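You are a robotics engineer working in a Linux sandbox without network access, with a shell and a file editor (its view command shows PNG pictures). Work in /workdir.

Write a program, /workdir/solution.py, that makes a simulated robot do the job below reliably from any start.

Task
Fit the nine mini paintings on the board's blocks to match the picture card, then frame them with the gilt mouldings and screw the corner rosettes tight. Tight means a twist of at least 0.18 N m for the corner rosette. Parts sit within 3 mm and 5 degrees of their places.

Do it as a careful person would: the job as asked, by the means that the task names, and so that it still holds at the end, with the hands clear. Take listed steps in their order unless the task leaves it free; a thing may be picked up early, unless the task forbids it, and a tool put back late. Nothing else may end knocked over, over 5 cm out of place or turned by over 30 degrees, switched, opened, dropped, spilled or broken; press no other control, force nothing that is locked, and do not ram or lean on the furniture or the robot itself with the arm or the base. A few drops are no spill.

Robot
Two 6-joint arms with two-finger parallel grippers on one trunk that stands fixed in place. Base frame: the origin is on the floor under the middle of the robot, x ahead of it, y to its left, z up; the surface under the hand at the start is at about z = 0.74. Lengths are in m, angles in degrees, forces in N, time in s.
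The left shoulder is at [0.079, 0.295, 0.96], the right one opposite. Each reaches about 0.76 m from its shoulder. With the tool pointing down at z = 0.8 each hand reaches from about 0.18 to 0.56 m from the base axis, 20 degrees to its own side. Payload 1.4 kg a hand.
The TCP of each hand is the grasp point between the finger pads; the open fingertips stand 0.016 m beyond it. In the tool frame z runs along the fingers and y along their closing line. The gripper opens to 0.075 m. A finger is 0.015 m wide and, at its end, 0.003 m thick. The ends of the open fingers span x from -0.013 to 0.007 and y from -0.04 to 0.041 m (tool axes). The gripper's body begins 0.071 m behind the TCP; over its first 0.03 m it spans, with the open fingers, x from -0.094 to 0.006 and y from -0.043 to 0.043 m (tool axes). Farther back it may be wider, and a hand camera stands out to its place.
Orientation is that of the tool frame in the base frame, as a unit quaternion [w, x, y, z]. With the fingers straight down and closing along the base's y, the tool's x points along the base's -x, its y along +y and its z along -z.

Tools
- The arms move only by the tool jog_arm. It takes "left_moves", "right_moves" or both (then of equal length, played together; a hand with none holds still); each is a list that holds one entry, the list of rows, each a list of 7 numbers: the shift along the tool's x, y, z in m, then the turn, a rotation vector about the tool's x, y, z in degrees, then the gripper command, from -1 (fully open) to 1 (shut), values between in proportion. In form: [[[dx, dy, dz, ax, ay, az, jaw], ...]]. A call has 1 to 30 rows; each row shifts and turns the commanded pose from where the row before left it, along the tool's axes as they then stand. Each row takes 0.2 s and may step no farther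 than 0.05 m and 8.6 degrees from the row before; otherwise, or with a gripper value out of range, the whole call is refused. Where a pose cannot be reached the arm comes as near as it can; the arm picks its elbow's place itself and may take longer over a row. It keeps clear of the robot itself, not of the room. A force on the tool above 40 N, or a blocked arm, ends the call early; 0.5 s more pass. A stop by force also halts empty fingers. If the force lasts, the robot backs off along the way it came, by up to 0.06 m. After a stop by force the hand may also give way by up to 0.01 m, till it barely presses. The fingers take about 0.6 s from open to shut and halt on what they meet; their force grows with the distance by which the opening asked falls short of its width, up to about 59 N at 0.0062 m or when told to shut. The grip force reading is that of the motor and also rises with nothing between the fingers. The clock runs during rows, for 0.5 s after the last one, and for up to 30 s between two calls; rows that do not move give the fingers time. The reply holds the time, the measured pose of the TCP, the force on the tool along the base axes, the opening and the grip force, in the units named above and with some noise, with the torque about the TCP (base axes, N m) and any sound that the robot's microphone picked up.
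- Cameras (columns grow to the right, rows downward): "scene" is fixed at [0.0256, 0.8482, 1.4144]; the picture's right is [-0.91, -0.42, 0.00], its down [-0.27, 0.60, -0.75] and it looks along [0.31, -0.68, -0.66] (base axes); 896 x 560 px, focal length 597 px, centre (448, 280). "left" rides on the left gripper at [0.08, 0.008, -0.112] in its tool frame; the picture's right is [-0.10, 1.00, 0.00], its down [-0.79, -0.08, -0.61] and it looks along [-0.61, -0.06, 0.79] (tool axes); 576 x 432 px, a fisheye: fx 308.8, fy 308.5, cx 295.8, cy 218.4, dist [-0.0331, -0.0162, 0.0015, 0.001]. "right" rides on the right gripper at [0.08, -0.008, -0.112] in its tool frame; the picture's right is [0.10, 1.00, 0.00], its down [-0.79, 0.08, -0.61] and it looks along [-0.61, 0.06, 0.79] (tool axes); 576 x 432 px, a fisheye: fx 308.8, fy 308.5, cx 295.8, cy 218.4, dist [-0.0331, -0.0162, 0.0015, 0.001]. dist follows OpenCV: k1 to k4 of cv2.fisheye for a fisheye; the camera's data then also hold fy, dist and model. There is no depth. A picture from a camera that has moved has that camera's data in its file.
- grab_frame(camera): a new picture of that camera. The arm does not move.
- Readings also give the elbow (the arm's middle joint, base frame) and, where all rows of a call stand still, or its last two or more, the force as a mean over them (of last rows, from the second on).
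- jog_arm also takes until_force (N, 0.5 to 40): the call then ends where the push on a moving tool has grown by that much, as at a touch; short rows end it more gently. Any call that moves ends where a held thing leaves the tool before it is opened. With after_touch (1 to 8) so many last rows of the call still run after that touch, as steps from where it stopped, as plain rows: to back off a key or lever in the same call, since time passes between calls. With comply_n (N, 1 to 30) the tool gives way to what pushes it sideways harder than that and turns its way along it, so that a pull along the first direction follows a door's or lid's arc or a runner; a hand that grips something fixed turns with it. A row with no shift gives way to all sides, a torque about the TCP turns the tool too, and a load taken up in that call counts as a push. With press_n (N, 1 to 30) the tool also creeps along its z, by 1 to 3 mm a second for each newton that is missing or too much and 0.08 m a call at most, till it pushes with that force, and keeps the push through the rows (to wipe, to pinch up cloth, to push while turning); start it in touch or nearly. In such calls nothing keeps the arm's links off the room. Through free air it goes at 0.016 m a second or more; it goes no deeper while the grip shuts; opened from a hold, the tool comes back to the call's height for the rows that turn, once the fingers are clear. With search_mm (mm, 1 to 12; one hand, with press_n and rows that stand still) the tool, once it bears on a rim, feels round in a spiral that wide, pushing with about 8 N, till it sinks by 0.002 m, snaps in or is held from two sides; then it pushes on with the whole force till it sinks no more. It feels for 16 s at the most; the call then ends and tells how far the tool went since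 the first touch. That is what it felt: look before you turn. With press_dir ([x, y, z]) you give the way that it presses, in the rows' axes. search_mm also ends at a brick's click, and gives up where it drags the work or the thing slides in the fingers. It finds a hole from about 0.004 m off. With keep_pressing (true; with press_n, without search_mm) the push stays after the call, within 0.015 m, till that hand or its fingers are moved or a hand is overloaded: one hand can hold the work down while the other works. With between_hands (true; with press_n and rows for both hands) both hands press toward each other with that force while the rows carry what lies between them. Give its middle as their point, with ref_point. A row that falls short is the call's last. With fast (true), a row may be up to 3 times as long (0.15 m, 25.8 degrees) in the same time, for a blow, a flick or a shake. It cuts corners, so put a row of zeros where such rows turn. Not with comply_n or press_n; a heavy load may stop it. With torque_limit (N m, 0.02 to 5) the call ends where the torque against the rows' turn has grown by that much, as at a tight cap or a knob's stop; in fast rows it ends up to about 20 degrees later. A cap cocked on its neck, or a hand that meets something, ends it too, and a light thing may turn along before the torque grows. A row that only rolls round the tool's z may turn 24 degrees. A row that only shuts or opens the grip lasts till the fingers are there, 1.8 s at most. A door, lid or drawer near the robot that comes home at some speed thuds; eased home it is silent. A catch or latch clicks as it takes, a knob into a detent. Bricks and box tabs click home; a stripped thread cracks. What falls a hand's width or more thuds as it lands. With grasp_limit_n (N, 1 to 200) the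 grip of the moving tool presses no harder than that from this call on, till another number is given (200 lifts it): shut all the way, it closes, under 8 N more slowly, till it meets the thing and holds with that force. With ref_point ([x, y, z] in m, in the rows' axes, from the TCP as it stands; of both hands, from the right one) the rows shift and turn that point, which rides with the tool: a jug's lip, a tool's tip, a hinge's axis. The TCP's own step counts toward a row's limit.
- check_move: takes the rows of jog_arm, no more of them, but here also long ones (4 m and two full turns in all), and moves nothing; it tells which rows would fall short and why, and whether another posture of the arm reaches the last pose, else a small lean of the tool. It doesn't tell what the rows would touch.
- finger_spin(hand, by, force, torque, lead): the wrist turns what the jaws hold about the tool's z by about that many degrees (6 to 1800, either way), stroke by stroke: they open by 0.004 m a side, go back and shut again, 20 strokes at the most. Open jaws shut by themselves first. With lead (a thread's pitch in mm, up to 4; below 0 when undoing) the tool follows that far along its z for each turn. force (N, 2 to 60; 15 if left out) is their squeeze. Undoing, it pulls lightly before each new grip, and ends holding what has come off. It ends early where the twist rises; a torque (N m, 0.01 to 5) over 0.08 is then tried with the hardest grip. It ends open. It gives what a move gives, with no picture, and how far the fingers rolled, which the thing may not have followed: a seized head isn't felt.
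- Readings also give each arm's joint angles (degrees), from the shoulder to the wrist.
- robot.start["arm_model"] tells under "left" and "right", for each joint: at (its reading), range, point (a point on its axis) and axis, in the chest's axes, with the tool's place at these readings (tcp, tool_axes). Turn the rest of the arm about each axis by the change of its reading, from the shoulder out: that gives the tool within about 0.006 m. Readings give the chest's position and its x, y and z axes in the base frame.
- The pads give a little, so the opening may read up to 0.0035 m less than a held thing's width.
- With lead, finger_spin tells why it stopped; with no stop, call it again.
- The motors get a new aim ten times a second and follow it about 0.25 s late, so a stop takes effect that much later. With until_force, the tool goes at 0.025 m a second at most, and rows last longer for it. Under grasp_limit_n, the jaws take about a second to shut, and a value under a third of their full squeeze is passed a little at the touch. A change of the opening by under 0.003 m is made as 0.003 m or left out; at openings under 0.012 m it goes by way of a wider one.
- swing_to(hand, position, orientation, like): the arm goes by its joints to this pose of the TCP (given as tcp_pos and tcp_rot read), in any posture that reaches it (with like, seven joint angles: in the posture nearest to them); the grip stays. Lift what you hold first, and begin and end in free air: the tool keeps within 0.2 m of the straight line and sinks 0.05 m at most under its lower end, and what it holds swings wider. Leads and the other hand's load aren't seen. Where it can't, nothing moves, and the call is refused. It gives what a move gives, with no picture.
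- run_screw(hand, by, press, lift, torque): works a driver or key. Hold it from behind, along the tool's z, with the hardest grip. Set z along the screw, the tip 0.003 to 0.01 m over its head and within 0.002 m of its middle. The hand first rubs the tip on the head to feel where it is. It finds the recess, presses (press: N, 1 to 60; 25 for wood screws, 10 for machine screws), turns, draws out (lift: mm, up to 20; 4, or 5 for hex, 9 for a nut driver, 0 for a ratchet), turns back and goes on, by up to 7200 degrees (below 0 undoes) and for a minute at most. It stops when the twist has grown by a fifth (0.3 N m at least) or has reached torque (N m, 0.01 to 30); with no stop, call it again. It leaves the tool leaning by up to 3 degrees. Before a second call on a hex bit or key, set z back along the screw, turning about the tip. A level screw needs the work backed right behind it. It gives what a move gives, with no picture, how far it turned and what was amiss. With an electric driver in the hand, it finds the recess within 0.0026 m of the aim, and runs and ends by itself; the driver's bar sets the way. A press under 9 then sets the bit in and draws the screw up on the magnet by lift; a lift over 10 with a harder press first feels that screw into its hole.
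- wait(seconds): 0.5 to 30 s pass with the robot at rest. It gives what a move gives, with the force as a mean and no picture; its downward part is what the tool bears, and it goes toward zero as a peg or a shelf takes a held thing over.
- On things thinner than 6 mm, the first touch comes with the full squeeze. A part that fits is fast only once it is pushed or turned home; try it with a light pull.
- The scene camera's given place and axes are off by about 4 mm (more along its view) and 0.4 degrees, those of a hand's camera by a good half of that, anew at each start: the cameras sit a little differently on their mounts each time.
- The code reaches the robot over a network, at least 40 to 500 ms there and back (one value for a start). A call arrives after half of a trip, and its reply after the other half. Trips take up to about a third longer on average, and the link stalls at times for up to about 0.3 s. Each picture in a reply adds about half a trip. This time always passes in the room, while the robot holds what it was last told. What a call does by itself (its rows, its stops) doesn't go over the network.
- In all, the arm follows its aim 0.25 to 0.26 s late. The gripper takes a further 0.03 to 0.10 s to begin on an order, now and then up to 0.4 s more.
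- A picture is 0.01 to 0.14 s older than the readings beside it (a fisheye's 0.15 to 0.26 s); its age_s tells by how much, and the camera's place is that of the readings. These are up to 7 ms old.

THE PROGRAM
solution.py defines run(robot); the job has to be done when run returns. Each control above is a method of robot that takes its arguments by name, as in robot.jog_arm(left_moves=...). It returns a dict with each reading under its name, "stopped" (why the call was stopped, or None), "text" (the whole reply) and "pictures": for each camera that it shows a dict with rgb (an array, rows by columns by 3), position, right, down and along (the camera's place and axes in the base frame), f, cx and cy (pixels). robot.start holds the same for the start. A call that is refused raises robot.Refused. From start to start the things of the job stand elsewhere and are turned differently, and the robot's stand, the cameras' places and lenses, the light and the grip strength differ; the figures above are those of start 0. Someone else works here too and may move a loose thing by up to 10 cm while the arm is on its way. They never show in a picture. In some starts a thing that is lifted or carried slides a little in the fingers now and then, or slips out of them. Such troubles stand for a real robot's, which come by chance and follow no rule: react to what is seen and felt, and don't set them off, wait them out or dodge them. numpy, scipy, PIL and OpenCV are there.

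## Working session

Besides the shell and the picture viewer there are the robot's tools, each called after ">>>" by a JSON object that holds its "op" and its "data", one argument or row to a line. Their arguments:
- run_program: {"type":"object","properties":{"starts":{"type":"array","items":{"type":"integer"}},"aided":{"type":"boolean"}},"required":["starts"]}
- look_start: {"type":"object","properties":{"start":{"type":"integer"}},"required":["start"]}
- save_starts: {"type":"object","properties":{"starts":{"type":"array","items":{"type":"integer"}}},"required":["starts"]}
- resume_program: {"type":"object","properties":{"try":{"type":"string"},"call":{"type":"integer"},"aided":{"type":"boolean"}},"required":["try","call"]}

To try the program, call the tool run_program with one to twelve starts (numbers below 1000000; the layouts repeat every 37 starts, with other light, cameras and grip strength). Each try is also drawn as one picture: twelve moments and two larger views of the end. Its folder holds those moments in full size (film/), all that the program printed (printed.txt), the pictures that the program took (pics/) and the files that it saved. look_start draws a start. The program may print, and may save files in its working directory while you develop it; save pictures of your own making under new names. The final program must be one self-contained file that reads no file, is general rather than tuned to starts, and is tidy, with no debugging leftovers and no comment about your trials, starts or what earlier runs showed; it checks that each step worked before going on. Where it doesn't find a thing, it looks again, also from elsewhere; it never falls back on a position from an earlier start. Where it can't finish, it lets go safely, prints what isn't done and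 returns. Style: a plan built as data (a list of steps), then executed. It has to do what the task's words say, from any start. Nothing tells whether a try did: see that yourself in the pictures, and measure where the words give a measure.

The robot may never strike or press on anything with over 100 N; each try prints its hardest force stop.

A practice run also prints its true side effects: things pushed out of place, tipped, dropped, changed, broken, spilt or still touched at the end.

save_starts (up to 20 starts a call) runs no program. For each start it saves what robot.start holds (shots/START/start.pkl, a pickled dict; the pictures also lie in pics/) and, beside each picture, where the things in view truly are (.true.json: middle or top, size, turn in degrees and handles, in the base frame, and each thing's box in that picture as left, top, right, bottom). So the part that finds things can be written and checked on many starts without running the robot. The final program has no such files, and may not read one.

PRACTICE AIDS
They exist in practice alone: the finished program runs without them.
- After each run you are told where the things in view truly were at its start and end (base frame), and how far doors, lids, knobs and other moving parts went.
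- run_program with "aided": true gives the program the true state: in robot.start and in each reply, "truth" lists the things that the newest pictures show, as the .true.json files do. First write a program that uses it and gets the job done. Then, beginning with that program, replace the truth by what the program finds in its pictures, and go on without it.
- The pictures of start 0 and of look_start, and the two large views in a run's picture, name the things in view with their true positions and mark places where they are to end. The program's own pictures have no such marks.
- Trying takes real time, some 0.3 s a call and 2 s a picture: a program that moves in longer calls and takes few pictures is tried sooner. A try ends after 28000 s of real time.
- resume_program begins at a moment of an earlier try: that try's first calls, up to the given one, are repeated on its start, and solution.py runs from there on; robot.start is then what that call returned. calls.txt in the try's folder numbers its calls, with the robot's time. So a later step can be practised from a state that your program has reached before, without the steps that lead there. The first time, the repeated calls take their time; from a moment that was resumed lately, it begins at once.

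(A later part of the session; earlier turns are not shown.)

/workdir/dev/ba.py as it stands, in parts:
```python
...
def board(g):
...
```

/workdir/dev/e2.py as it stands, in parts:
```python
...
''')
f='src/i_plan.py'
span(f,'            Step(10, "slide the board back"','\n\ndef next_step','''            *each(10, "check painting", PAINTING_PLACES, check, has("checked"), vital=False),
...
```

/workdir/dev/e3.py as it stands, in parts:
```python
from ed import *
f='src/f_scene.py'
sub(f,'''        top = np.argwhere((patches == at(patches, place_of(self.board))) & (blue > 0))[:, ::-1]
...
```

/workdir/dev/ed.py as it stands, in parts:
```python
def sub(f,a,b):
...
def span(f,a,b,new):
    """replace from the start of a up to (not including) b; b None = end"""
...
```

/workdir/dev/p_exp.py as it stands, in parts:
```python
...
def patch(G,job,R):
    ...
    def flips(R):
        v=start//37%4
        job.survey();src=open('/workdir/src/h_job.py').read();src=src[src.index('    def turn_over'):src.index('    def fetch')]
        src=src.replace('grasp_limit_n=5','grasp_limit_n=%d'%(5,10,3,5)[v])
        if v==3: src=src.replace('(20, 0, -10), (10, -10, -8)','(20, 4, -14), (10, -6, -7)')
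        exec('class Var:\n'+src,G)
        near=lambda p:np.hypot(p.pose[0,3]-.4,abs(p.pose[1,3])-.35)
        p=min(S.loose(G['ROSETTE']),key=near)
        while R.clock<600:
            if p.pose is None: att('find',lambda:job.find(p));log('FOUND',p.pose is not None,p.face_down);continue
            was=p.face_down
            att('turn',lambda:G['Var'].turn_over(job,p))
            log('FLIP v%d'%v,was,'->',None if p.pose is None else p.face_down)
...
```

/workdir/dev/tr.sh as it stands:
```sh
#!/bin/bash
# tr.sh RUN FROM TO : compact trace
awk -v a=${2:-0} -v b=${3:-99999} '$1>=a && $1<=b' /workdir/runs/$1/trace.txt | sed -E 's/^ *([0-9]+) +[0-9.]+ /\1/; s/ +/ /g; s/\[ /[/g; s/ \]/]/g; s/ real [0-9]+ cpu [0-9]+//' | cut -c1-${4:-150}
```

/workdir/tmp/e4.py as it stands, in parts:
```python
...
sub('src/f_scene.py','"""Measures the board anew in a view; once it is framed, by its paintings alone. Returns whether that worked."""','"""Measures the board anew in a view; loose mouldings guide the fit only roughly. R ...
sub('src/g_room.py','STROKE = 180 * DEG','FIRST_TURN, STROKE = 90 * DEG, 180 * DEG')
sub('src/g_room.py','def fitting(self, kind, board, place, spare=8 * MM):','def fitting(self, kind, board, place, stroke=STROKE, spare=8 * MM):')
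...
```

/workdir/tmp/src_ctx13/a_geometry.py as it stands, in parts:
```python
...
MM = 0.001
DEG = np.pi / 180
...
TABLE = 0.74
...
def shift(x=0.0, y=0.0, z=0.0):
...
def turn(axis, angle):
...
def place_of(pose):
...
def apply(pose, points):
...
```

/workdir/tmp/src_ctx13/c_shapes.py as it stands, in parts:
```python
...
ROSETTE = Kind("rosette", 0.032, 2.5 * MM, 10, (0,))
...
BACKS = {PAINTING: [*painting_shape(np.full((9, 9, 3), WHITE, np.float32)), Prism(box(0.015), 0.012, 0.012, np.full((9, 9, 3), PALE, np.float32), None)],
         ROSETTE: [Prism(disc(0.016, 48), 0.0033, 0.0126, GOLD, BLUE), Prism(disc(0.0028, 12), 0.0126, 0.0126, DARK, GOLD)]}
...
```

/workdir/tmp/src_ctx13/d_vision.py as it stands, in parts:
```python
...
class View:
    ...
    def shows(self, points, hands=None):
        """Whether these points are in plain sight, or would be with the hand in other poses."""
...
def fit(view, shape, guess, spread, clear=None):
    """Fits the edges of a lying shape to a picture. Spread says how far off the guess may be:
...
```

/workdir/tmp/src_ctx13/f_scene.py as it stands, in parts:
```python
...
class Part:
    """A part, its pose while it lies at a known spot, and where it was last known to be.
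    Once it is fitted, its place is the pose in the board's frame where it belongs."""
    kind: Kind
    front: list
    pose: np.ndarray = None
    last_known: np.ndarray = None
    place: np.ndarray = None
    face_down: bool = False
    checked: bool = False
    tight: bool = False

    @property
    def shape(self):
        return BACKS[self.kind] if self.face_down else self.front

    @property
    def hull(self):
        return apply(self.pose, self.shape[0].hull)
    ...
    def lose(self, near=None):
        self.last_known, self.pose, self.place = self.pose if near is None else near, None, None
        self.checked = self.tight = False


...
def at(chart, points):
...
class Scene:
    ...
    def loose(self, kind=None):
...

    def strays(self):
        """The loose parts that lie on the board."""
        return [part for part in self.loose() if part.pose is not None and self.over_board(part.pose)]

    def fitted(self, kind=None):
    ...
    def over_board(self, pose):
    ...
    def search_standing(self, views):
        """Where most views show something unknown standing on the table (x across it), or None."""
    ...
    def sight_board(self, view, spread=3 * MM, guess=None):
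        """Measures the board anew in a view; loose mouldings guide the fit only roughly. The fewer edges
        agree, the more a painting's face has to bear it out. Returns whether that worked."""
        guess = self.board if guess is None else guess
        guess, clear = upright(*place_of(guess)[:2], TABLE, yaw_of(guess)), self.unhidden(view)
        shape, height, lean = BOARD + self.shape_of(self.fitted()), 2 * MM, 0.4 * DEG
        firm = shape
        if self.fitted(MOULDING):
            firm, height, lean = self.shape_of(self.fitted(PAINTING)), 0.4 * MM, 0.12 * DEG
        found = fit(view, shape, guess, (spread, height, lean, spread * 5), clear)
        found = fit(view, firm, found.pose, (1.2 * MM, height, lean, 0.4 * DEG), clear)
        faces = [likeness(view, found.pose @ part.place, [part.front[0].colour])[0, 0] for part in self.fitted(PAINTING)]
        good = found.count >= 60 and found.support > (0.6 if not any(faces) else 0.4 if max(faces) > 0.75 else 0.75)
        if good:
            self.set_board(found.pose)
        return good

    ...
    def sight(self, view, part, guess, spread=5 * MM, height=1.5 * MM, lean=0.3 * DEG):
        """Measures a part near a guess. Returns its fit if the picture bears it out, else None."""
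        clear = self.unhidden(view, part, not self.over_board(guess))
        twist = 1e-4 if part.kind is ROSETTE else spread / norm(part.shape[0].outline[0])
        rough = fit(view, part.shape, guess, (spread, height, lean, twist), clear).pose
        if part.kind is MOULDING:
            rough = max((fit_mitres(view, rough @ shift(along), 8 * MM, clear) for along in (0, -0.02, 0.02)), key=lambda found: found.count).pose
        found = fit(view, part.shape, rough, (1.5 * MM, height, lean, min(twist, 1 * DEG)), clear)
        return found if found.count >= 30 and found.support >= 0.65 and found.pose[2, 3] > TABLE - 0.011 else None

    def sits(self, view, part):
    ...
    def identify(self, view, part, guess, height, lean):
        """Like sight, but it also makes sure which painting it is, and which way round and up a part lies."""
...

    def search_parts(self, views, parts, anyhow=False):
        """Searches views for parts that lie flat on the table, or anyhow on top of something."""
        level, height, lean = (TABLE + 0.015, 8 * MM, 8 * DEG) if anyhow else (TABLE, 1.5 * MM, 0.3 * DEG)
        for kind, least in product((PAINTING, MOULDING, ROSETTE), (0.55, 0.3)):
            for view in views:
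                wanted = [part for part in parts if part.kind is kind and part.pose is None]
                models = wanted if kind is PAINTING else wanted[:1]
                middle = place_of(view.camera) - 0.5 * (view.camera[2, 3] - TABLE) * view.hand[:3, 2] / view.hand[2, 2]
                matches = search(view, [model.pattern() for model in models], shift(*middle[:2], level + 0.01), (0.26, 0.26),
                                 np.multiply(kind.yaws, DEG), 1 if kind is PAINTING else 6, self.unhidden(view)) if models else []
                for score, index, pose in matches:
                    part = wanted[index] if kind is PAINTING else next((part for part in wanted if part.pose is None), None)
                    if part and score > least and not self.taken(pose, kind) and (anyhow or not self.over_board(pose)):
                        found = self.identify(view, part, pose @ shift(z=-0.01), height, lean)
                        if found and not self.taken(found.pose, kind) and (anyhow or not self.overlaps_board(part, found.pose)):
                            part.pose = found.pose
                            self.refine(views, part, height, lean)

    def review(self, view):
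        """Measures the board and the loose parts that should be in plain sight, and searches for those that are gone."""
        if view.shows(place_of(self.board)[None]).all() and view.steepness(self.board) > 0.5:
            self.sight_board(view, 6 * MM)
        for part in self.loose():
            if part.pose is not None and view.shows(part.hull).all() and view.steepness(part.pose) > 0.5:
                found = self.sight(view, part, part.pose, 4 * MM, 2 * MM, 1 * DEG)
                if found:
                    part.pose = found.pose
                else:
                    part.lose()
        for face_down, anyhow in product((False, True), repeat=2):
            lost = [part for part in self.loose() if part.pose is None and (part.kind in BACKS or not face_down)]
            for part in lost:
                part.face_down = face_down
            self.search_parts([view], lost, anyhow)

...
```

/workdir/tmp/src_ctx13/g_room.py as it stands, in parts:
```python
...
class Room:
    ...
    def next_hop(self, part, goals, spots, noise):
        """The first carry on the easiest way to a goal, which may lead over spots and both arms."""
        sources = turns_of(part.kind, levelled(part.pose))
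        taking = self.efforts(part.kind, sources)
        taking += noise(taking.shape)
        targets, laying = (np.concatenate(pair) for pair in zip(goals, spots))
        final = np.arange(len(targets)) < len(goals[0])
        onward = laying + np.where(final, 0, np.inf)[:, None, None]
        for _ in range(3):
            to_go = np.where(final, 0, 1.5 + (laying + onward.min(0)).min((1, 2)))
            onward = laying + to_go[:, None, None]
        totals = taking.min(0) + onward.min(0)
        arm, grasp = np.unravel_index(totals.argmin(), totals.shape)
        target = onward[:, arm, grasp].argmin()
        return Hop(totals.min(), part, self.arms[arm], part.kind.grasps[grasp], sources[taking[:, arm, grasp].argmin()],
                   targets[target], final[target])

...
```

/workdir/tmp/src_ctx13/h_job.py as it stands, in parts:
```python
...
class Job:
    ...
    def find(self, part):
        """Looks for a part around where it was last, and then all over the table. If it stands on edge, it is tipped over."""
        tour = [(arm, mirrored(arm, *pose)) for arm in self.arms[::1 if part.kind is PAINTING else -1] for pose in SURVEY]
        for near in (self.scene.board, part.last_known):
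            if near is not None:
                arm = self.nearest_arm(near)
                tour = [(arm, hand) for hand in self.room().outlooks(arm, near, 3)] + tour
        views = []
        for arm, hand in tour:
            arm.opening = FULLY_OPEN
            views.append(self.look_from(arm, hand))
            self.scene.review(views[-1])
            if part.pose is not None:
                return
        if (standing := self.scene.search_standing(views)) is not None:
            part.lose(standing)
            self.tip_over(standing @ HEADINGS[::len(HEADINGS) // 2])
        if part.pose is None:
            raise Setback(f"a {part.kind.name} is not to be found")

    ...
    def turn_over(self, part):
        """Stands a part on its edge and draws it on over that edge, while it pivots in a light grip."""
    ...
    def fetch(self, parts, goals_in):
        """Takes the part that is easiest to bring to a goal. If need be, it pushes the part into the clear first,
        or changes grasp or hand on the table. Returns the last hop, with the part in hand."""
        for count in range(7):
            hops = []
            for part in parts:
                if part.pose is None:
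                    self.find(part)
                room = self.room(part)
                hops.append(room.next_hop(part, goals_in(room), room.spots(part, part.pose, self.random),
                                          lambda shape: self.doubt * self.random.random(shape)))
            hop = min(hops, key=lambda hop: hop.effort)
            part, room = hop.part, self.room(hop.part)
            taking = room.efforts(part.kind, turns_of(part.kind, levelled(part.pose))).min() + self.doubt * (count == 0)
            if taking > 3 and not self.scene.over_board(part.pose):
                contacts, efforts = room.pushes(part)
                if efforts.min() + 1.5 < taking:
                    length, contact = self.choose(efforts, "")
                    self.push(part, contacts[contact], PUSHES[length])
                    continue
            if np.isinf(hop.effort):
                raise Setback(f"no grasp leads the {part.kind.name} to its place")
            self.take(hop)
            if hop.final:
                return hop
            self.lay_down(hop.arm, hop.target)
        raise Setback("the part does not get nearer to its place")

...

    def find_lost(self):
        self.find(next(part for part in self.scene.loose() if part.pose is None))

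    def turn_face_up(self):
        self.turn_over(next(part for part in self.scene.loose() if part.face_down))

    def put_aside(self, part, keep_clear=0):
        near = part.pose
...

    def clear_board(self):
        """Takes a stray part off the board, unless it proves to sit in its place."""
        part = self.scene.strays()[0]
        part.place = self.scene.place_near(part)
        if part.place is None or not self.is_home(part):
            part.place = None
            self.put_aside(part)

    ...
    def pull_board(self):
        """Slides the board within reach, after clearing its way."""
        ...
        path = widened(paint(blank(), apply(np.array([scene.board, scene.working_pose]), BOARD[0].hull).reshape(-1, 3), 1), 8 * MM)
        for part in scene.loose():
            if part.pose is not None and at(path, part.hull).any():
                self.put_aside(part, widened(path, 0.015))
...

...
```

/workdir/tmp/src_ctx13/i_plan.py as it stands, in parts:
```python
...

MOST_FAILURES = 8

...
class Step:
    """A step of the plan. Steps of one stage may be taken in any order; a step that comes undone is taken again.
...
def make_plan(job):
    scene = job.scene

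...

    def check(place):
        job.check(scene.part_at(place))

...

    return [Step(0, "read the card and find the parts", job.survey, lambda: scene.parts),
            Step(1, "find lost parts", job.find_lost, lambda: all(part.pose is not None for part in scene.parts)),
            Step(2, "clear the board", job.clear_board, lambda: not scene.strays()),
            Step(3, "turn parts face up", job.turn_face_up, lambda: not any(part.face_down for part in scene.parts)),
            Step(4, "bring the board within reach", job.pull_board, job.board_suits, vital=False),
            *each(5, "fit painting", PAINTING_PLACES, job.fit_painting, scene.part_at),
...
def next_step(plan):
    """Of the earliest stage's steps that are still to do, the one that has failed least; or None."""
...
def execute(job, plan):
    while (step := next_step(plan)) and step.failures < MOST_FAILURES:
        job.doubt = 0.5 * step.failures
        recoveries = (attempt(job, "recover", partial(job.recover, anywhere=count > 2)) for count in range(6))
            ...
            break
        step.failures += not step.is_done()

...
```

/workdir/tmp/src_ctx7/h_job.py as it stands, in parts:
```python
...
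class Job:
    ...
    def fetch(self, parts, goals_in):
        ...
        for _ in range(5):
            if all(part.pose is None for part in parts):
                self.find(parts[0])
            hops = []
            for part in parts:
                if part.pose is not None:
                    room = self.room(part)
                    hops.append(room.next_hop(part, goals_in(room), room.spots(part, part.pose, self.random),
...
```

```bash
cd /workdir; cat src/c_shapes.py
```

```text
# --------------------------------------------------------------------------------------- shapes
# Each thing's frame lies under its middle, with z up. A shape is a list of upright prisms.

BLUE, WOOD, DARK, BLOCK = (105, 135, 165), (175, 120, 70), (62, 52, 45), (225, 165, 100)
GOLD, RED, WHITE, PALE, GREY = (165, 120, 42), (150, 30, 35), (225, 215, 195), (170, 160, 140), (130, 135, 140)
BOARD_HALF, BOARD_TOP, MAT_HALF, MAT_TOP = 0.127, 0.012, 0.1025, 0.0159
BLOCK_HALF, BLOCK_TOP, BLOCK_PITCH = 0.0144, 0.0228, 0.066
STUD_OUT, STUD_TOP = 0.1147, 0.0335
TILE_HALF, TILE_PITCH = 0.027, 0.071
CELLS = list(product((1, 0, -1), repeat=2))


@dataclass
class Prism:
    """An outline (counter-clockwise) between two heights, in a colour on a ground. Without a ground the
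    colour is a picture, and the edges may show as any step of colour. A dark side shows its upper
    edge as well as its lower one. Heights, ground and darkness may be given side by side."""
    outline: np.ndarray
    bottom: object
    top: object
    colour: object
    ground: object
    spacing: float = 4 * MM
    dark_sides: object = False

    @cached_property
    def rim(self):
        """Points along the outline, the outward direction at each, and the number of its side."""
        points, outward, sides = [], [], []
        for side, (start, end) in enumerate(zip(self.outline, np.roll(self.outline, -1, 0))):
            count = max(1, round(norm(end - start) / self.spacing))
            inset = (count > 4) * np.linspace(0.3, -0.3, count)
            points.extend(start + (end - start) * ((np.arange(count) + 0.5 + inset) / count)[:, None])
            outward.extend([unit(end - start) @ [[0, -1, 0], [1, 0, 0]]] * count)
            sides.extend([side] * count)
        return np.array(points), np.array(outward), np.array(sides)

    @cached_property
    def hull(self):
        points = np.vstack([self.outline, self.rim[0][::3]])
        return np.vstack([np.c_[points, np.full(len(points), z)] for z in (np.min(self.bottom), np.max(self.top))])

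    def covers(self, points, margin=0.0):
        """Whether these points (x, y) lie within the outline, widened by a margin."""
        outward = unit(np.roll(self.outline, -1, 0) - self.outline) @ [[0, -1], [1, 0]]
        return (points @ outward.T < (self.outline * outward).sum(1) + margin).all(-1)

    def moved(self, pose):
        return replace(self, outline=self.outline @ pose[:2, :2].T + pose[:2, 3],
                       bottom=np.add(self.bottom, pose[2, 3]), top=np.add(self.top, pose[2, 3]))


def box(half_x, half_y=None, x=0.0, y=0.0):
    return np.array([(1, 1), (-1, 1), (-1, -1), (1, -1)]) * (half_x, half_y or half_x) + (x, y)


def disc(radius, sides):
    angles = np.arange(sides) * 2 * np.pi / sides
    return np.c_[np.cos(angles), np.sin(angles)] * radius


def painting_shape(art):
    return [Prism(box(0.0251), 0, 0.012, art, None, 2 * MM, True)]


BOARD = [Prism(box(BOARD_HALF), 0.003, BOARD_TOP, WOOD, BLUE, 7 * MM),
         Prism(box(MAT_HALF), 0.0128, MAT_TOP, DARK, WOOD, 6 * MM),
         *(Prism(box(BLOCK_HALF, None, i * BLOCK_PITCH, j * BLOCK_PITCH), BLOCK_TOP, BLOCK_TOP, BLOCK, DARK)
           for i, j in CELLS)]
STUDS = [Prism(box(0.007, None, x, y), BOARD_TOP, STUD_TOP, GREY, WOOD) for x, y in box(STUD_OUT)]
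MOULDING_SHAPE = [Prism(np.array([(126.5, 11.9), (-126.5, 11.9), (-102.7, -11.9), (102.7, -11.9)]) * MM,
                        0, (0.013, 0.0125, 0.012, 0.0125), GOLD, BLUE, 3 * MM, (False, True, False, True))]
MOULDING_ENDS = np.array([(-0.1, 0, 0), (0.1, 0, 0)])
MITRES = [replace(MOULDING_SHAPE[0], ground=(GOLD, BLUE, GOLD, BLUE), spacing=1.5 * MM, dark_sides=False)]
LAID_MOULDING = [replace(MOULDING_SHAPE[0], bottom=(-0.009, 0, MAT_TOP - BOARD_TOP, 0), ground=(BLUE, GOLD, DARK, GOLD))]
OUTER_EDGE, INNER_EDGE = ([replace(LAID_MOULDING[0], ground=ground)] for ground in ((BLUE, GOLD, GOLD, GOLD), (GOLD, GOLD, DARK, GOLD)))
ROSETTE_SHAPE = [Prism(disc(0.016, 48), 0, 0.0093, GOLD, BLUE), Prism(disc(0.0049, 16), 0.0122, 0.0126, RED, GOLD)]
SET_ROSETTE = [replace(ROSETTE_SHAPE[0], ground=GOLD)]
GEM = [replace(ROSETTE_SHAPE[1], outline=disc(0.0049, 32))]
CARD = [Prism(box(0.1365), 0, 0, GOLD, WHITE, 10 * MM), Prism(box(0.1106), 0, 0, DARK, GOLD, 8 * MM),
        *(Prism(box(TILE_HALF, None, i * TILE_PITCH, j * TILE_PITCH), 0, 0, GREY, DARK, 8 * MM) for i, j in CELLS)]
CARD_SHEET = np.c_[box(0.215, 0.154, 0.06), np.zeros(4)]
CARD_STAND = turn(X, 60 * DEG) @ shift(0, 0.153)
FINGERTIP = np.array([(0, 38.0), (7, 35.7), (12, 42.7), (0, 40.5)]) * MM
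FINGERTIPS = [Prism(outline, 0, 0, (45, 42, 40), GREY, 0.7 * MM) for outline in (FINGERTIP, FINGERTIP[::-1] * (1, -1))]
FINGERTIP_PLANE = shift(-0.0035) @ turn(Y, -QUARTER)


@dataclass(eq=False)
class Kind:
    """A kind of part: its width between the fingers, how far above its foot the fingertips hold it,
    the hand's greatest tilt when fitting it, how the hand may stand to it (degrees) and where along it,
    how the hand may roll about the fingers, and the part's turns that look different."""
    name: str
    width: float
    depth: float
    most_tilt: float
    headings: tuple
    offsets: tuple = (0,)
    rolls: tuple = (0,)
    yaws: tuple = (0,)

    @cached_property
    def grips(self):
        """The heading, offset, roll and tilt of each grasp."""
        return np.array(list(product(self.headings, self.offsets, self.rolls, TILTS))).T

    @cached_property
    def grasps(self):
        """The hand's pose on the part in each grasp."""
        heading, offset, roll, tilt = self.grips
        return turn(Z, heading * DEG) @ stance(offset, 0, self.depth + PINCH, 0, tilt) @ upright(0, 0, -PINCH, roll * DEG)


TILTS = (-25, -15, 0, 10, 20, 30, 40, 47)
PINCH = 3 * MM
PAINTING = Kind("painting", 0.05, 3 * MM, 20, (0, 90, 180, 270), yaws=tuple(range(0, 360, 15)))
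MOULDING = Kind("moulding", 0.024, 7 * MM, 30, (0, 180), (-0.08, -0.055, 0, 0.055), yaws=tuple(range(0, 180, 4)))
ROSETTE = Kind("rosette", 0.032, 2.5 * MM, 10, (0,))
NUDGE = replace(MOULDING, width=0, depth=3 * MM, offsets=(0,))
FINGER = Kind("finger", 0, 1 * MM, 47, tuple(range(0, 360, 15)), rolls=(-90, 0, 90))
MIDDLE_BLOCK = replace(PAINTING, name="board", width=2 * BLOCK_HALF, depth=MAT_TOP + 2 * MM)
MIDDLE_PAINTING = replace(PAINTING, name="board", depth=MAT_TOP + 4 * MM)

BACKS = {PAINTING: [*painting_shape(np.full((9, 9, 3), WHITE, np.float32)), Prism(box(0.015), 0.012, 0.012, np.full((9, 9, 3), PALE, np.float32), None)],
         ROSETTE: [Prism(disc(0.016, 48), 0.0033, 0.0126, GOLD, BLUE), Prism(disc(0.0028, 12), 0.0126, 0.0126, DARK, GOLD)]}

# Where the parts belong, in the board's frame; the top of the card's picture points away from the robot.
PAINTING_PLACES = [upright(row * BLOCK_PITCH, column * BLOCK_PITCH, MAT_TOP, -QUARTER) for row, column in CELLS]
MOULDING_PLACES = [turn(Z, quarters * QUARTER) @ shift(0, STUD_OUT, BOARD_TOP) for quarters in (3, 0, 2, 1)]
# Clockwise: a rosette that is being tightened drags out the moulding on its other side, which the one before then holds.
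ROSETTE_PLACES = [shift(x, y, STUD_TOP) for y, x in box(STUD_OUT)]
PLACES = {PAINTING: PAINTING_PLACES, MOULDING: MOULDING_PLACES, ROSETTE: ROSETTE_PLACES}
SUNK = -2 * MM  # a rosette's height over its place once it has slipped onto its stud


def finger_points(gap, side):
    """Points whose hull hides as much of a hand camera's picture as one finger does."""
    return np.array([(-0.0035, 0, 0), (0.0035, 0, 0), (-0.0035, 0.003, 0), (0.0035, 0.003, 0), (-0.003, 0.02, 0.055),
                     (0.004, 0, 0.072), (0.004, 0.033, 0.071), (0.06, 0, 0.072), (0.06, 0.025, 0.072)]
                    ) * (1, side, 1) + (0, side * gap / 2, 0)


def palm_points(gap):
    half = max(0.045, gap / 2 + 0.022)
    return np.array(list(product((0.004, 0.096), (-half, half), (0.072, 0.125))))


def hand_cloud(gap):
    """Points all over the fingers, the gripper's body and the camera, in the hand's frame."""
    tip = np.array([(-3.5, 0, 0), (3.5, 0, 0), (-3.5, 3, 0), (3.5, 3, 0)]) * MM
    root = np.array([(4, 0, 72), (60, 0, 72), (-3, 28, 72), (75, 25, 72)]) * MM
    finger = np.vstack([tip + (root - tip) * share for share in (0, 0.07, 0.15, 0.25, 0.4, 0.6, 0.8, 1)]) + (0, gap / 2, 0)
    body = list(product((0.004, 0.05, 0.096), (-0.06, 0, 0.06), (0.072, 0.1, 0.125)))
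    camera = np.vstack([np.eye(3), -np.eye(3)]) * 0.016 + (-0.0775, 0, 0.128)
    return np.vstack([finger, finger * (1, -1, 1), body, camera, [(-0.03, 0, 0.125), (0.13, 0, 0.2)]])
```

```bash
cd /workdir/dev; python rv.py 050_start3704 876,884,886,888,890,892 3 0.95; dev/tr.sh 2>/dev/null; cd ..; dev/tr.sh 050_start3704 625 660 170;
```

```text
627 sight moulding OK [0.4 0.7 0.1 -0. -0.3 0.] n169 s0.91
629 lower [-1.8 -0.2 0.4 0.2 0.5 -0.] True
633 grasp gap 0.0229
635 see_load [47.5 -25.6] p20.5 s0.84
636 ! jog_arm [('stopped', 'stopped in row 5 (right hand): the held thing left the tool; the commanded pose is now the measured one')]
637 SETBACK Setback('stopped in row 5 (right hand): the held thing left the tool; the commanded pose is now the measured one')
637 ===== recover
643 ===== find lost parts
643 find moulding
645 sight rosette FAIL [-5.2 -1.3 0.2 -0.1 -0. -0.] n21 s0.33
645 sight moulding OK [0.5 0.9 1. -0.2 0.1 -0.2] n130 s0.75
645 sight moulding OK [-0.6 -1.4 3.3 0.5 0.4 0.1] n169 s0.91
647 sight moulding FAIL [1.2 2.1 0.1 -0.1 -0.1 -0.1] n78 s0.42
647 sight rosette OK [2.6 -0.5 -0.1 -0. -0.4 -0.] n45 s0.70
650 sight moulding OK [-0.2 5.2 -0.9 -1.1 0. 0.5] n141 s0.79
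```

View /workdir/tmp/a.png

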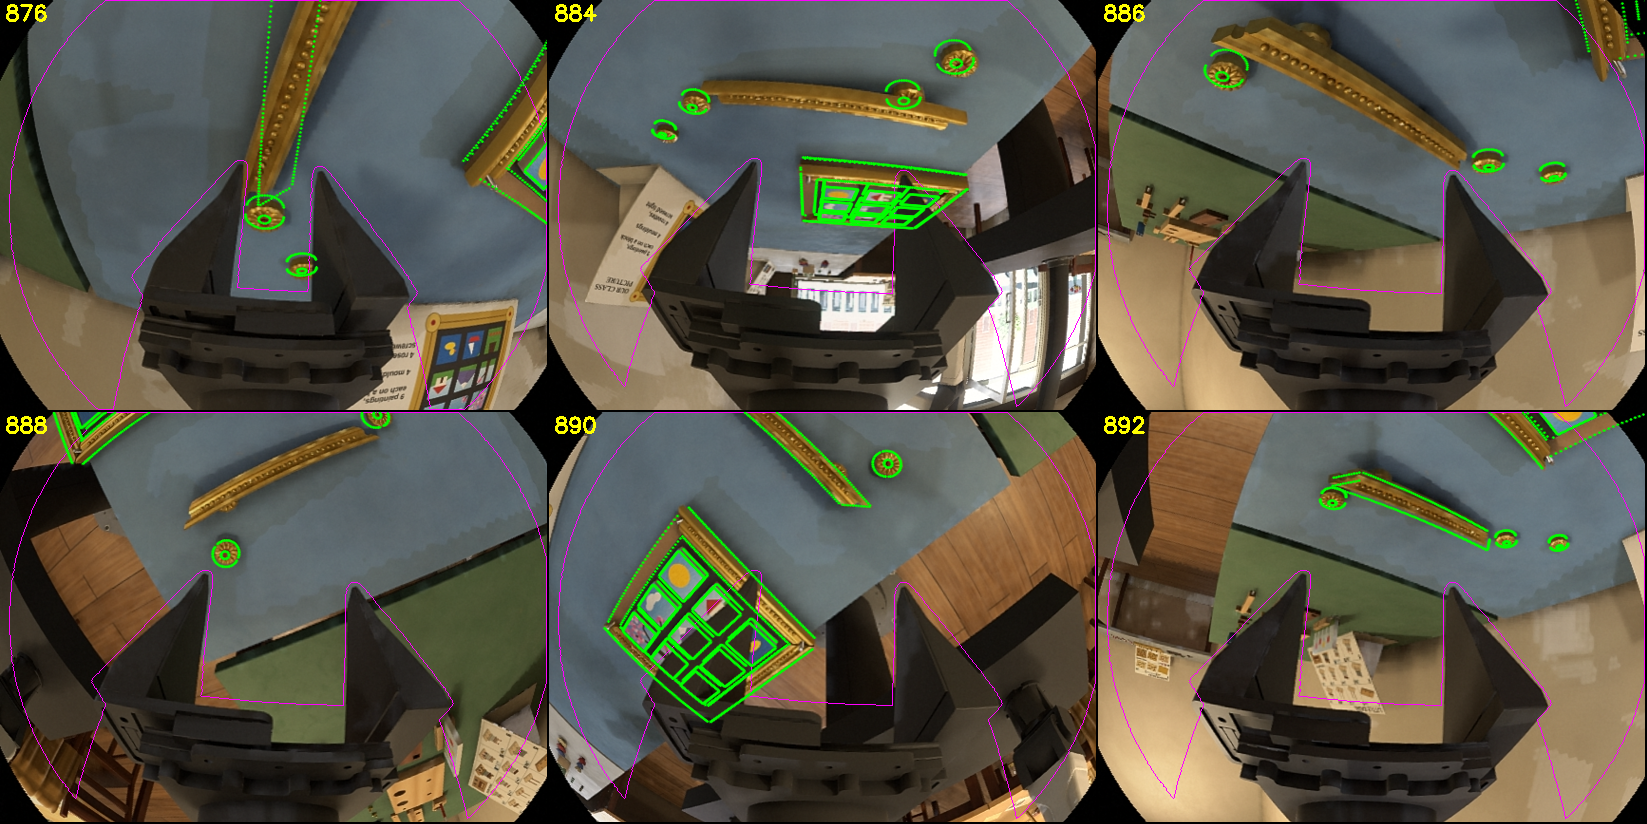

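```bash
cd /workdir; cat src/a_geometry.py src/b_arm.py; cat dev/build.py
```

```text
"""Fits nine mini paintings on a board as a picture card shows them, frames them with four
mouldings and screws four rosettes tight.

The hand cameras find all things by their known shapes, and views of the board calibrate the arms.
The job is a list of steps (see make_plan); each step looks again, acts and checks its result.
Lengths are in metres and angles in radians; a pose is a 4 x 4 matrix.
"""
from contextlib import suppress
from dataclasses import dataclass, replace
from functools import cached_property, partial
from itertools import groupby, product

import cv2
import numpy as np
from numpy.linalg import inv, norm
from scipy.optimize import least_squares
from scipy.spatial.transform import Rotation

MM = 0.001
DEG = np.pi / 180
QUARTER = np.pi / 2
X, Y, Z = range(3)
TABLE = 0.74


class Setback(Exception):
    """Something did not go as planned; the step may be tried again."""


# ---------------------------------------------------------------------------------------- poses

def shift(x=0.0, y=0.0, z=0.0):
    offset = np.stack(np.broadcast_arrays(x, y, z), -1)
    pose = np.tile(np.eye(4), offset.shape[:-1] + (1, 1))
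    pose[..., :3, 3] = offset
    return pose


def turn(axis, angle):
    pose = np.tile(np.eye(4), np.shape(angle) + (1, 1))
    i, j = (axis + 1) % 3, (axis + 2) % 3
    pose[..., i, i] = pose[..., j, j] = np.cos(angle)
    pose[..., j, i] = np.sin(angle)
    pose[..., i, j] = -np.sin(angle)
    return pose


def upright(x, y, z, yaw):
    return shift(x, y, z) @ turn(Z, yaw)


def stance(x, y, z, heading, tilt):
    """A hand's pose: its heading, and its tilt back toward its camera, in degrees."""
    return upright(x, y, z, np.multiply(heading, DEG)) @ turn(Y, np.multiply(tilt, -DEG))


def motion(step):
    """The pose that a shift and a rotation vector (six numbers) stand for."""
    pose = shift(*step[:3])
    pose[:3, :3] = Rotation.from_rotvec(step[3:]).as_matrix()
    return pose


def step_of(pose):
    """The inverse of motion."""
    return np.concatenate([pose[..., :3, 3], Rotation.from_matrix(pose[..., :3, :3]).as_rotvec()], -1)


def place_of(pose):
    return pose[..., :3, 3]


def yaw_of(pose):
    return np.arctan2(pose[..., 1, 0], pose[..., 0, 0])


def lean_of(pose):
    return np.arccos(np.clip(pose[..., 2, 2], -1, 1))


def levelled(pose):
    return upright(*place_of(pose), yaw_of(pose))


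def miss(pose, place):
    """How far a pose is from a place: sideways and upward, and by which angle."""
    step = step_of(inv(place) @ pose)
    return norm(step[:2]), step[2], norm(step[3:])


def apply(pose, points):
    return np.asarray(points) @ np.swapaxes(pose[..., :3, :3], -1, -2) + (
        place_of(pose) if pose.ndim == 2 else place_of(pose)[..., None, :])


def wrap(angle, period=2 * np.pi):
    return (angle + period / 2) % period - period / 2


def unit(vectors):
    return vectors / (norm(vectors, axis=-1, keepdims=True) + 1e-12)


def rigid(axes, place):
    """The pose with the given place whose axes come nearest to the given columns."""
    left, _, right = np.linalg.svd(axes)
    pose = shift(*place)
    pose[:3, :3] = left @ right
    return pose
# ----------------------------------------------------------------------------------------- arms
# A hand's frame lies between the ends of the fingers: z runs up the fingers, y along their
# closing line and x away from the hand's camera.

SHOULDER_OUT, UPPER_ARM, FOREARM_OUT, FOREARM, WRIST = 0.02, 0.264, -0.06, 0.245, 0.074
KINK = np.arctan2(-FOREARM_OUT, FOREARM)
WRIST_TO_TCP = shift(0.044, 0, 0.1664)
TCP_TO_HAND = shift(0.0025, 0, 0.016) @ turn(Y, np.pi)
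JOINT_LOW = np.array([-100, -85, 20, -84, -84, -114]) * DEG
JOINT_HIGH = np.array([100, 114, 168, 84, 84, 114]) * DEG
BACKLASH = np.array([0.145, 0.058, 0.056, 0.02, 0.07, 0.048]) * DEG
FRICTION_LAG = np.array([0.08, 0.64, 0.32, 0.12, 0.2, 0.17]) * DEG + BACKLASH
STEADY_ELBOW, ELBOW_STEP = 35 * DEG, 7 * DEG  # a straighter elbow sways, and a faster one falls behind
FULLY_OPEN = 0.075
FLEX = 0.15 * MM  # how far the fingertips give for each newton, unseen by the motors
# How far off a calibration may be: six joints, the base's place and lean, the camera's mount.
CALIBRATION_SPREAD = np.array([3 * DEG] * 6 + [0.03, 0.03, 6 * MM] + [0.5 * DEG] * 2 + [1.5 * MM] * 3 + [0.3 * DEG] * 3)
USUAL_POSTURE = np.array([0, 35, 85, 60, 0, 0]) * DEG  # here the fingertips lie within millimetres of where they are read


def camera_pose(picture):
    return rigid(np.array([picture[axis] for axis in ("right", "down", "along")]).T, picture["position"])


class Arm:
    """One arm: its calibrated kinematics, and moves that make up for the friction of its joints."""

    def __init__(self, robot, name):
        self.robot, self.name = robot, name
        self.side = 1 if name == "left" else -1
        self.base = shift(0.06, 0.3 * self.side, 0.96)
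        self.calibration, self.frame = np.zeros(len(CALIBRATION_SPREAD)), np.eye(4)
        self.joints, self.sag = np.zeros(6), np.zeros(6)
        self.read(robot.start)
        self.aim = self.motors
        self.given_mount = inv(self.tcp_at(self.motors) @ TCP_TO_HAND) @ camera_pose(robot.start["pictures"][name])
        self.opening = FULLY_OPEN
        self.fingertips = self.held = self.load = None

    def tcp_at(self, joints):
        """Where the motors put the TCP at these joint angles."""
        q = np.moveaxis(joints, -1, 0)
        return (self.base @ turn(Z, q[0]) @ shift(SHOULDER_OUT) @ turn(Y, q[1]) @ shift(z=UPPER_ARM)
                @ turn(Y, q[2]) @ shift(FOREARM_OUT, 0, FOREARM) @ turn(Y, q[3]) @ shift(z=WRIST)
                @ turn(X, q[4]) @ turn(Z, q[5]) @ WRIST_TO_TCP)

    def base_error(self):
        return self.frame @ self.base @ motion(np.append(self.calibration[6:11], 0)) @ inv(self.base)

    def hand_at(self, joints):
        """Where the hand truly is at these joint readings."""
        return self.base_error() @ self.tcp_at(joints + self.calibration[:6]) @ TCP_TO_HAND

    def mount(self):
        return shift(*self.calibration[11:14]) @ self.given_mount @ motion(np.r_[0, 0, 0, self.calibration[14:]])

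    def solve(self, hand, limit=JOINT_LOW[2] - KINK):
        """Joint readings for hand poses, and how much reach is to spare (below 0: it falls short)."""
        wrist = inv(self.base_error() @ self.base) @ hand @ inv(WRIST_TO_TCP @ TCP_TO_HAND)
        x, y, z = np.moveaxis(place_of(wrist), -1, 0)
        swing = np.arctan2(y, x)
        axes = turn(Z, -swing) @ wrist
        pitch = np.arctan2(axes[..., 0, 2], axes[..., 2, 2]) % (2 * np.pi)
        sway = -np.arcsin(np.clip(axes[..., 1, 2], -1, 1))
        roll = np.arctan2(axes[..., 1, 0], axes[..., 1, 1])
        out = np.hypot(x, y) - SHOULDER_OUT - WRIST * np.sin(pitch)
        up = z - WRIST * np.cos(pitch)
        lower = np.hypot(FOREARM_OUT, FOREARM)
        longest = UPPER_ARM ** 2 + lower ** 2 + 2 * UPPER_ARM * lower * np.cos(limit)
        spare = np.sqrt(np.maximum(longest - up ** 2, 0)) - out
        out = out + np.minimum(spare, 0)
        bend = np.arccos(np.clip((out ** 2 + up ** 2 - UPPER_ARM ** 2 - lower ** 2) / (2 * UPPER_ARM * lower), -1, 1))
        shoulder = np.arctan2(out, up) - np.arctan2(lower * np.sin(bend), UPPER_ARM + lower * np.cos(bend))
        joints = np.stack([swing, shoulder, bend + KINK, pitch - shoulder - bend - KINK, sway, roll], -1)
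        return joints - self.calibration[:6], spare

    def reaches(self, hand, margin=0.0):
        """Whether the hand can take these poses, with some length and angle to spare."""
        joints, spare = self.solve(hand)
        room = np.minimum(joints - JOINT_LOW, JOINT_HIGH - joints)[..., [0, 1, 3, 4, 5]].min(-1)
        return (spare >= margin) & (room >= margin * 5) & (joints[..., 2] <= JOINT_HIGH[2])

    def meets_body(self, hands, points):
        """Whether these points of the hand come too near the robot's platform or the arm's own column."""
        nominal = self.tcp_at(self.solve(hands)[0]) @ TCP_TO_HAND
        x, y, z = np.moveaxis(np.concatenate([apply(nominal, points), apply(hands, points) + (0.01, 0, 0.01)], -2), -1, 0)
        return ((x < 0.176) & (abs(y) < 0.46) & (z < 0.875) | (np.hypot(x - 0.06, abs(y) - 0.3) < 0.085)).any(-1)

    def read(self, reply):
        """Takes in a reply; the TCP's reading refines the coarser joint readings."""
        self.posture = list(reply[self.name + "_joint angles"])
        angles, sign = np.array(self.posture) * DEG, -self.side
        joints = np.array([sign * angles[0], angles[1], angles[3], angles[4],
                           sign * (angles[5] - QUARTER), sign * angles[6]])
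        w, *xyz = reply[self.name + "_tcp_rot"]
        tcp = rigid(Rotation.from_quat([*xyz, w]).as_matrix(), reply[self.name + "_tcp_pos"])
        errors = step_of(inv(tcp) @ self.tcp_at(joints + np.vstack([np.zeros(6), np.eye(6) * 1e-5])))
        errors /= [0.1 * MM] * 3 + [0.06 * DEG] * 3
        slopes = np.vstack([(errors[1:] - errors[0]).T / 1e-5, np.eye(6) / (0.04 * DEG)])
        self.set_motors(joints - np.linalg.lstsq(slopes, np.append(errors[0], np.zeros(6)), rcond=None)[0])
        self.gap = reply[self.name + "_gripper_width"]
        self.force = np.array(reply[self.name + "_wrist_force"])
        self.torque = np.array(reply[self.name + "_ft_torque"])

    def read_camera(self, picture):
        """Takes in the camera's place that comes with a picture: it is newer than the last reply."""
        hand = self.base_error() @ camera_pose(picture) @ inv(self.given_mount)
        self.set_motors(self.solve(hand, limit=0)[0] + self.calibration[:6])

    def set_motors(self, angles):
        """The joints trail their motors by the play in their gears."""
        self.motors, self.joints = angles, np.clip(self.joints, angles - BACKLASH, angles + BACKLASH)

    @property
    def hand(self):
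        return self.hand_at(self.joints)

    def pause(self, seconds):
        self.read(self.robot.wait(seconds=seconds))

    def send(self, aims, **options):
        """Plays joint aims as rows of jog_arm. Returns why it stopped early, or None."""
        jaw = float(np.clip(1 - 2 * self.opening / FULLY_OPEN, -1, 1))
        for first in range(0, len(aims), 30):
            chunk = np.vstack([self.aim, aims[first:first + 30]])
            tcps = self.tcp_at(chunk)
            steps = step_of(inv(tcps[:-1]) @ tcps[1:]) / ([1] * 3 + [DEG] * 3)
            fast = norm(steps[:, :3], axis=1).max() > 0.049 or norm(steps[:, 3:], axis=1).max() > 8.5
            reply = self.robot.jog_arm(**{self.name + "_moves": [[[*row, jaw] for row in steps.tolist()]]},
                                       **options, **({"fast": True} if fast else {}))
            self.read(reply)
            stopped = reply["stopped"] or next((key for key in reply if "out of reach" in key), None)
            self.aim = chunk[-1]
            if stopped:
                self.pause(0.5)
                self.aim = self.motors
                return stopped
        return None

    def follow(self, path, rest=1, free=True, **options):
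        """Follows joint angles; each aim leads its joint by the lag that friction and weight cause.
        In free air, the lag that remains corrects the guess of what the weight does."""
        path = np.vstack([self.joints, path])
        way = np.clip((self.aim - self.joints - self.sag) / FRICTION_LAG, -1, 1)
        aims = []
        for before, joints in zip(path, path[1:]):
            way = np.clip(way + (joints - before) / (0.05 * DEG), -1, 1)
            aims.append(np.clip(joints + self.sag + way * FRICTION_LAG, JOINT_LOW - 3 * DEG, JOINT_HIGH + 3 * DEG))
            if free:
                self.joints = np.clip(self.joints, joints - 0.5 * DEG, joints + 0.5 * DEG)
        stopped = self.send(np.array(aims + aims[-1:] * rest), **options)
        if stopped:
            raise Setback(stopped)
        if free and self.joints[2] > STEADY_ELBOW:
            lag = self.aim - self.joints
            moved = (self.joints - path[0]) * way > 0.05 * DEG
            sag = np.where(moved, (self.sag + lag - way * FRICTION_LAG) / 2, self.sag)
            self.sag = np.clip(np.clip(sag, lag - 1.3 * FRICTION_LAG, lag + 1.3 * FRICTION_LAG), -2 * DEG, 2 * DEG)

    def route(self, waypoints, stride=0.045, start=None):
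        """Joint angles along straight lines through hand poses; the roll keeps within its range, the elbow within its speed."""
        path = [self.joints if start is None else self.solve(start)[0]]
        for goal in waypoints:
            joints = np.array([path[-1], self.solve(goal)[0]])
            ends = self.hand_at(joints)
            angles = Rotation.from_matrix(ends[:, :3, :3]).as_euler("ZYX")
            angles[:, 0] = joints[:, 0] - joints[:, 5] + wrap(angles[:, 0] - joints[:, 0] + joints[:, 5])
            count = 1 + int(max(norm(np.diff(place_of(ends), axis=0)) / stride, norm(np.diff(angles, axis=0)) / (15 * DEG)))
            yaw, pitch, roll = np.linspace(*angles, count + 1)[1:].T
            poses = upright(*np.linspace(*place_of(ends), count + 1)[1:].T, yaw) @ turn(Y, pitch) @ turn(X, roll)
            path.extend(np.clip(self.solve(poses)[0], JOINT_LOW - DEG, JOINT_HIGH + DEG))
        path = np.array(path)
        rows = np.r_[0, np.cumsum(1 + abs(np.diff(path[:, 2])) // ELBOW_STEP)]
        return np.stack([np.interp(np.arange(1, rows[-1] + 1), rows, angles) for angles in path.T], 1)

    def go(self, *waypoints, stride=0.045, **options):
        self.follow(self.route(waypoints, stride), **options)

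    def settle(self, goal, within, tries=3):
        """Corrects small errors until the fingertips are at the goal, within a distance or one for each axis."""
        for _ in range(tries):
            error = step_of(inv(goal) @ self.hand)
            if norm(error[:3] / within) < 1 and norm(error[3:]) < np.max(within) * 20:
                break
            self.go(goal)

    def haul(self, goal, within):
        """Drags something heavy over the table, hardly pressing down and never lifting. Each further step adds to the aim what
        the joints lack, so that the hand keeps its lean against the drag. It ends early where the grip slips or the load sticks."""
        gap, highest = self.gap, self.hand[2, 3] + 1 * MM
        for count in range(40):
            (x, y, _), yaw = place_of(self.hand) - place_of(goal), yaw_of(self.hand @ inv(goal))
            to_go = max(np.hypot(x, y), abs(yaw) / 6)
            if to_go < within or self.gap < gap - 4 * MM or self.hand[2, 3] > highest + 3 * MM or norm(self.force) > 20:
                break
            x, y, yaw = np.multiply((x, y, yaw), max(1 - 9 * MM / to_go, 0))
            height = min(self.hand[2, 3] + (self.force[Z] - 1) * 0.7 * MM, highest)
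            near = upright(goal[0, 3] + x, goal[1, 3] + y, height, yaw) @ shift(*-place_of(goal)) @ goal
            if count == 0:
                self.go(shift(z=-2 * MM) @ near, stride=3 * MM, rest=2, free=False)
            else:
                self.send(self.aim + np.outer((0.33, 0.67, 1, 1, 1), self.solve(near)[0] - self.joints))
        self.go(self.hand, free=False)

    def grip(self, opening, **options):
        self.opening = opening
        self.send(np.array([self.aim] * 2), **options)

    def reset_aim(self):
        """Sets the aim outright to where the arm is: many small steps, or a stop, shift it by an unknown amount."""
        aim = self.joints
        tcp = self.tcp_at(aim)
        *xyz, w = Rotation.from_matrix(tcp[:3, :3]).as_quat().tolist()
        with suppress(self.robot.Refused):
            self.read(self.robot.swing_to(hand=self.name, position=place_of(tcp).tolist(), orientation=[w, *xyz], like=self.posture))
            self.aim, self.sag = aim, np.zeros(6)
"""build.py [dev [resume_ck] [patch_module]]"""
import sys;sys.path.insert(0,'/workdir/dev')
from lab import source
s=source();a=sys.argv[1:]
if a:
    ck=a[1] if len(a)>1 and a[1]!='-' else None;pm=a[2] if len(a)>2 else None
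    s+=f"\n\nimport sys;sys.path.insert(0,'/workdir/dev')\nimport runner\nplain_run=run\n"+(f"from {pm} import patch\n" if pm else "patch=None\n")+f"run=runner.wrap_run(globals(),{ck!r},patch)\n"
open('/workdir/solution.py','w').write(s);compile(s,'s','exec');print(len(s.splitlines()),'lines')
```

```bash
cd /workdir; cat > tmp/e1.py <<'EOF'
import sys;sys.path.insert(0,'/workdir/dev')
from ed import *
F='src/f_scene.py';H='src/h_job.py';I='src/i_plan.py';G='src/g_room.py'
sub('src/a_geometry.py','from scipy.optimize import least_squares','from scipy.optimize import least_squares, linprog')
sub(F,'(0.6 if not any(faces) else 0.4 if max(faces) > 0.75 else 0.75)','(np.interp(max(faces), (0.4, 0.75), (0.75, 0.4)) if any(faces) else 0.6)')
sub(F,'''    face_down: bool = False
    checked''','''    face_down: bool = False
    sought: bool = False
    checked''')
sub(F,'self.checked = self.tight = False','self.sought = self.checked = self.tight = False')
sub(F,'''    def strays(self):
        """The loose parts that lie on the board."""
        return [part for part in self.loose() if part.pose is not None and self.over_board(part.pose)]
''','''    def lying(self):
        """The loose parts whose pose is known."""
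        return [part for part in self.loose() if part.pose is not None]

    def lost(self):
        return [part for part in self.loose() if part.pose is None]

    def unsought(self):
        """The lost parts that have not yet been looked for all over the table."""
        return [part for part in self.lost() if not part.sought]

    def strays(self):
        return [part for part in self.lying() if self.over_board(part.pose)]

    def upturned(self):
        return [part for part in self.lying() if part.face_down]
''')
sub(F,'''        return found if found.count >= 30 and found.support >= 0.65 and found.pose[2, 3] > TABLE - 0.011 else None
''','''        enough = 0.65
        if part.kind is ROSETTE and self.over_board(guess):  # its rim may be gold on gold
            enough -= 0.25 * (fit(view, part.shape[1:], found.pose, (0.4 * MM, 1e-5, 1e-5, 1e-4), clear).support > 0.8)
        return found if found.count >= 45 * enough and found.support >= enough and found.pose[2, 3] > TABLE - 0.011 else None
''')
sub(F,'''    def search_parts(self, views, parts, anyhow=False):
        """Searches views for parts that lie flat on the table, or anyhow on top of something."""
        level, height, lean = (TABLE + 0.015, 8 * MM, 8 * DEG) if anyhow else (TABLE, 1.5 * MM, 0.3 * DEG)
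''','''    def resting(self, view, part, pose):
        """Moves a pose along the line of sight until a part would rest there on what is known to lie under it."""
        relief, sight = self.relief(part), place_of(view.camera) - place_of(pose)
        points = np.vstack([part.shape[0].hull * (share, share, 0) for share in (0, 0.4, 0.8)])
        for _ in range(2):
            *slope, height = linprog((0, 0, 1), -points - (0, 0, 1), -at(relief, apply(pose, points)), bounds=[(-0.2, 0.2)] * 2 + [(6 * MM, 1)]).x
            pose = shift(*(TABLE + height - pose[2, 3]) * sight / sight[Z]) @ pose
        return pose @ turn(Y, -slope[X]) @ turn(X, slope[Y]) if height > 6 * MM else pose

    def search_parts(self, views, parts, anyhow=False):
        """Searches views for parts that lie flat on the table, or anyhow on top of something."""
        level, height, lean = (TABLE + 0.02, 5 * MM, 8 * DEG) if anyhow else (TABLE, 1.5 * MM, 0.3 * DEG)
''')
sub(F,'''                        found = self.identify(view, part, pose @ shift(z=-0.01), height, lean)
''','''                        guess = pose @ shift(z=-0.01)
                        found = self.identify(view, part, self.resting(view, part, guess) if anyhow else guess, height, lean)
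''')
sub(F,'''        for part in self.loose():
            if part.pose is not None and view.shows(part.hull).all()''','''        for part in self.lying():
            if view.shows(part.hull).all()''')
sub(F,'''[part for part in self.loose() if part.pose is None and (part.kind in BACKS or not face_down)]''','''[part for part in self.lost() if part.kind in BACKS or not face_down]''')
sub(H,'''        if (standing := self.scene.search_standing(views)) is not None:
            part.lose(standing)
''','''        for lost in self.scene.lost():
            lost.sought = True
        if (standing := self.scene.search_standing(views)) is not None:
            part.lose(standing)
''')
sub(H,'''            hops = []
            for part in parts:
                if part.pose is None:
                    self.find(part)
                room = self.room(part)
''','''            if all(part.pose is None for part in parts):
                self.find(parts[0])
            hops = []
            for part in (part for part in parts if part.pose is not None):
                room = self.room(part)
''')
sub(H,'''    def find_lost(self):
        self.find(next(part for part in self.scene.loose() if part.pose is None))

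    def turn_face_up(self):
        self.turn_over(next(part for part in self.scene.loose() if part.face_down))

''','')
sub(H,'''    def clear_board(self):
        """Takes a stray part off the board, unless it proves to sit in its place."""
        part = self.scene.strays()[0]
''','''    def clear_away(self, part):
        """Takes a stray part off the board, unless it proves to sit in its place."""
''')
sub(H,'''        for part in scene.loose():
            if part.pose is not None and at(path, part.hull).any():''','''        for part in scene.lying():
            if part.pose is not None and at(path, part.hull).any():''')
sub(I,'''    def check(place):
''','''    def every(stage, name, parts, action, vital=True):
        return Step(stage, name, lambda: action(parts()[0]), lambda: not parts(), vital)

    def check(place):
''')
span(I,'''            Step(1, "find lost parts"''','''            Step(4, "bring''','''            every(1, "look for lost parts", scene.unsought, job.find, vital=False),
            every(2, "clear the board", scene.strays, job.clear_away),
            every(3, "turn parts face up", scene.upturned, job.turn_over),
''')
sub(I,'MOST_FAILURES = 8','MOST_FAILURES, MOST_ATTEMPTS = 8, 300')
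sub(I,'''    while (step := next_step(plan)) and step.failures < MOST_FAILURES:
        job.doubt''','''    for _ in range(MOST_ATTEMPTS):
        step = next_step(plan)
        if step is None or step.failures >= MOST_FAILURES:
            break
        job.doubt''')
sub(I,'step.failures += not step.is_done()','step.failures = 0 if step.is_done() else step.failures + 1')
sub(G,'''        targets, laying = (np.concatenate(pair) for pair in zip(goals, spots))
''','''        targets, laying = (np.concatenate(pair) for pair in zip(goals, spots))
        laying += noise((len(targets), 1, 1))
''')
EOF
python tmp/e1.py; cat dev/ed.py; sed -n 18,50p src/i_plan.py
```

```text
def sub(f,a,b):
    f='/workdir/'+f;s=open(f).read();assert s.count(a)==1,(f,s.count(a),a);open(f,'w').write(s.replace(a,b))
def span(f,a,b,new):
    """replace from the start of a up to (not including) b; b None = end"""
    f='/workdir/'+f;s=open(f).read();assert s.count(a)==1,(f,s.count(a),a);i=s.index(a);j=len(s) if b is None else s.index(b,i+1);open(f,'w').write(s[:i]+new+s[j:])
def make_plan(job):
    scene = job.scene

    def each(stage, name, places, action, is_done, vital=True):
        return [Step(stage, f"{name} {number}", partial(action, place), partial(is_done, place), vital)
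                for number, place in enumerate(places, 1)]

    def every(stage, name, parts, action, vital=True):
        return Step(stage, name, lambda: action(parts()[0]), lambda: not parts(), vital)

    def check(place):
        job.check(scene.part_at(place))

    def has(quality):
        return lambda place: getattr(scene.part_at(place), quality, False)

    return [Step(0, "read the card and find the parts", job.survey, lambda: scene.parts),
            every(1, "look for lost parts", scene.unsought, job.find, vital=False),
            every(2, "clear the board", scene.strays, job.clear_away),
            every(3, "turn parts face up", scene.upturned, job.turn_over),
            Step(4, "bring the board within reach", job.pull_board, job.board_suits, vital=False),
            *each(5, "fit painting", PAINTING_PLACES, job.fit_painting, scene.part_at),
            *each(6, "lay moulding", MOULDING_PLACES, job.lay_moulding, scene.part_at),
            *each(7, "check moulding", MOULDING_PLACES, check, has("checked"), vital=False),
            *each(8, "start rosette", ROSETTE_PLACES, job.start_rosette, scene.part_at),
            *each(9, "tighten rosette", ROSETTE_PLACES, job.tighten, has("tight")),
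            *each(10, "check painting", PAINTING_PLACES, check, has("checked"), vital=False),
            Step(11, "slide the board back", job.return_board, job.board_is_back, vital=False)]


def next_step(plan):
    """Of the earliest stage's steps that are still to do, the one that has failed least; or None."""
    for _, steps in groupby(plan, key=lambda step: step.stage):
```

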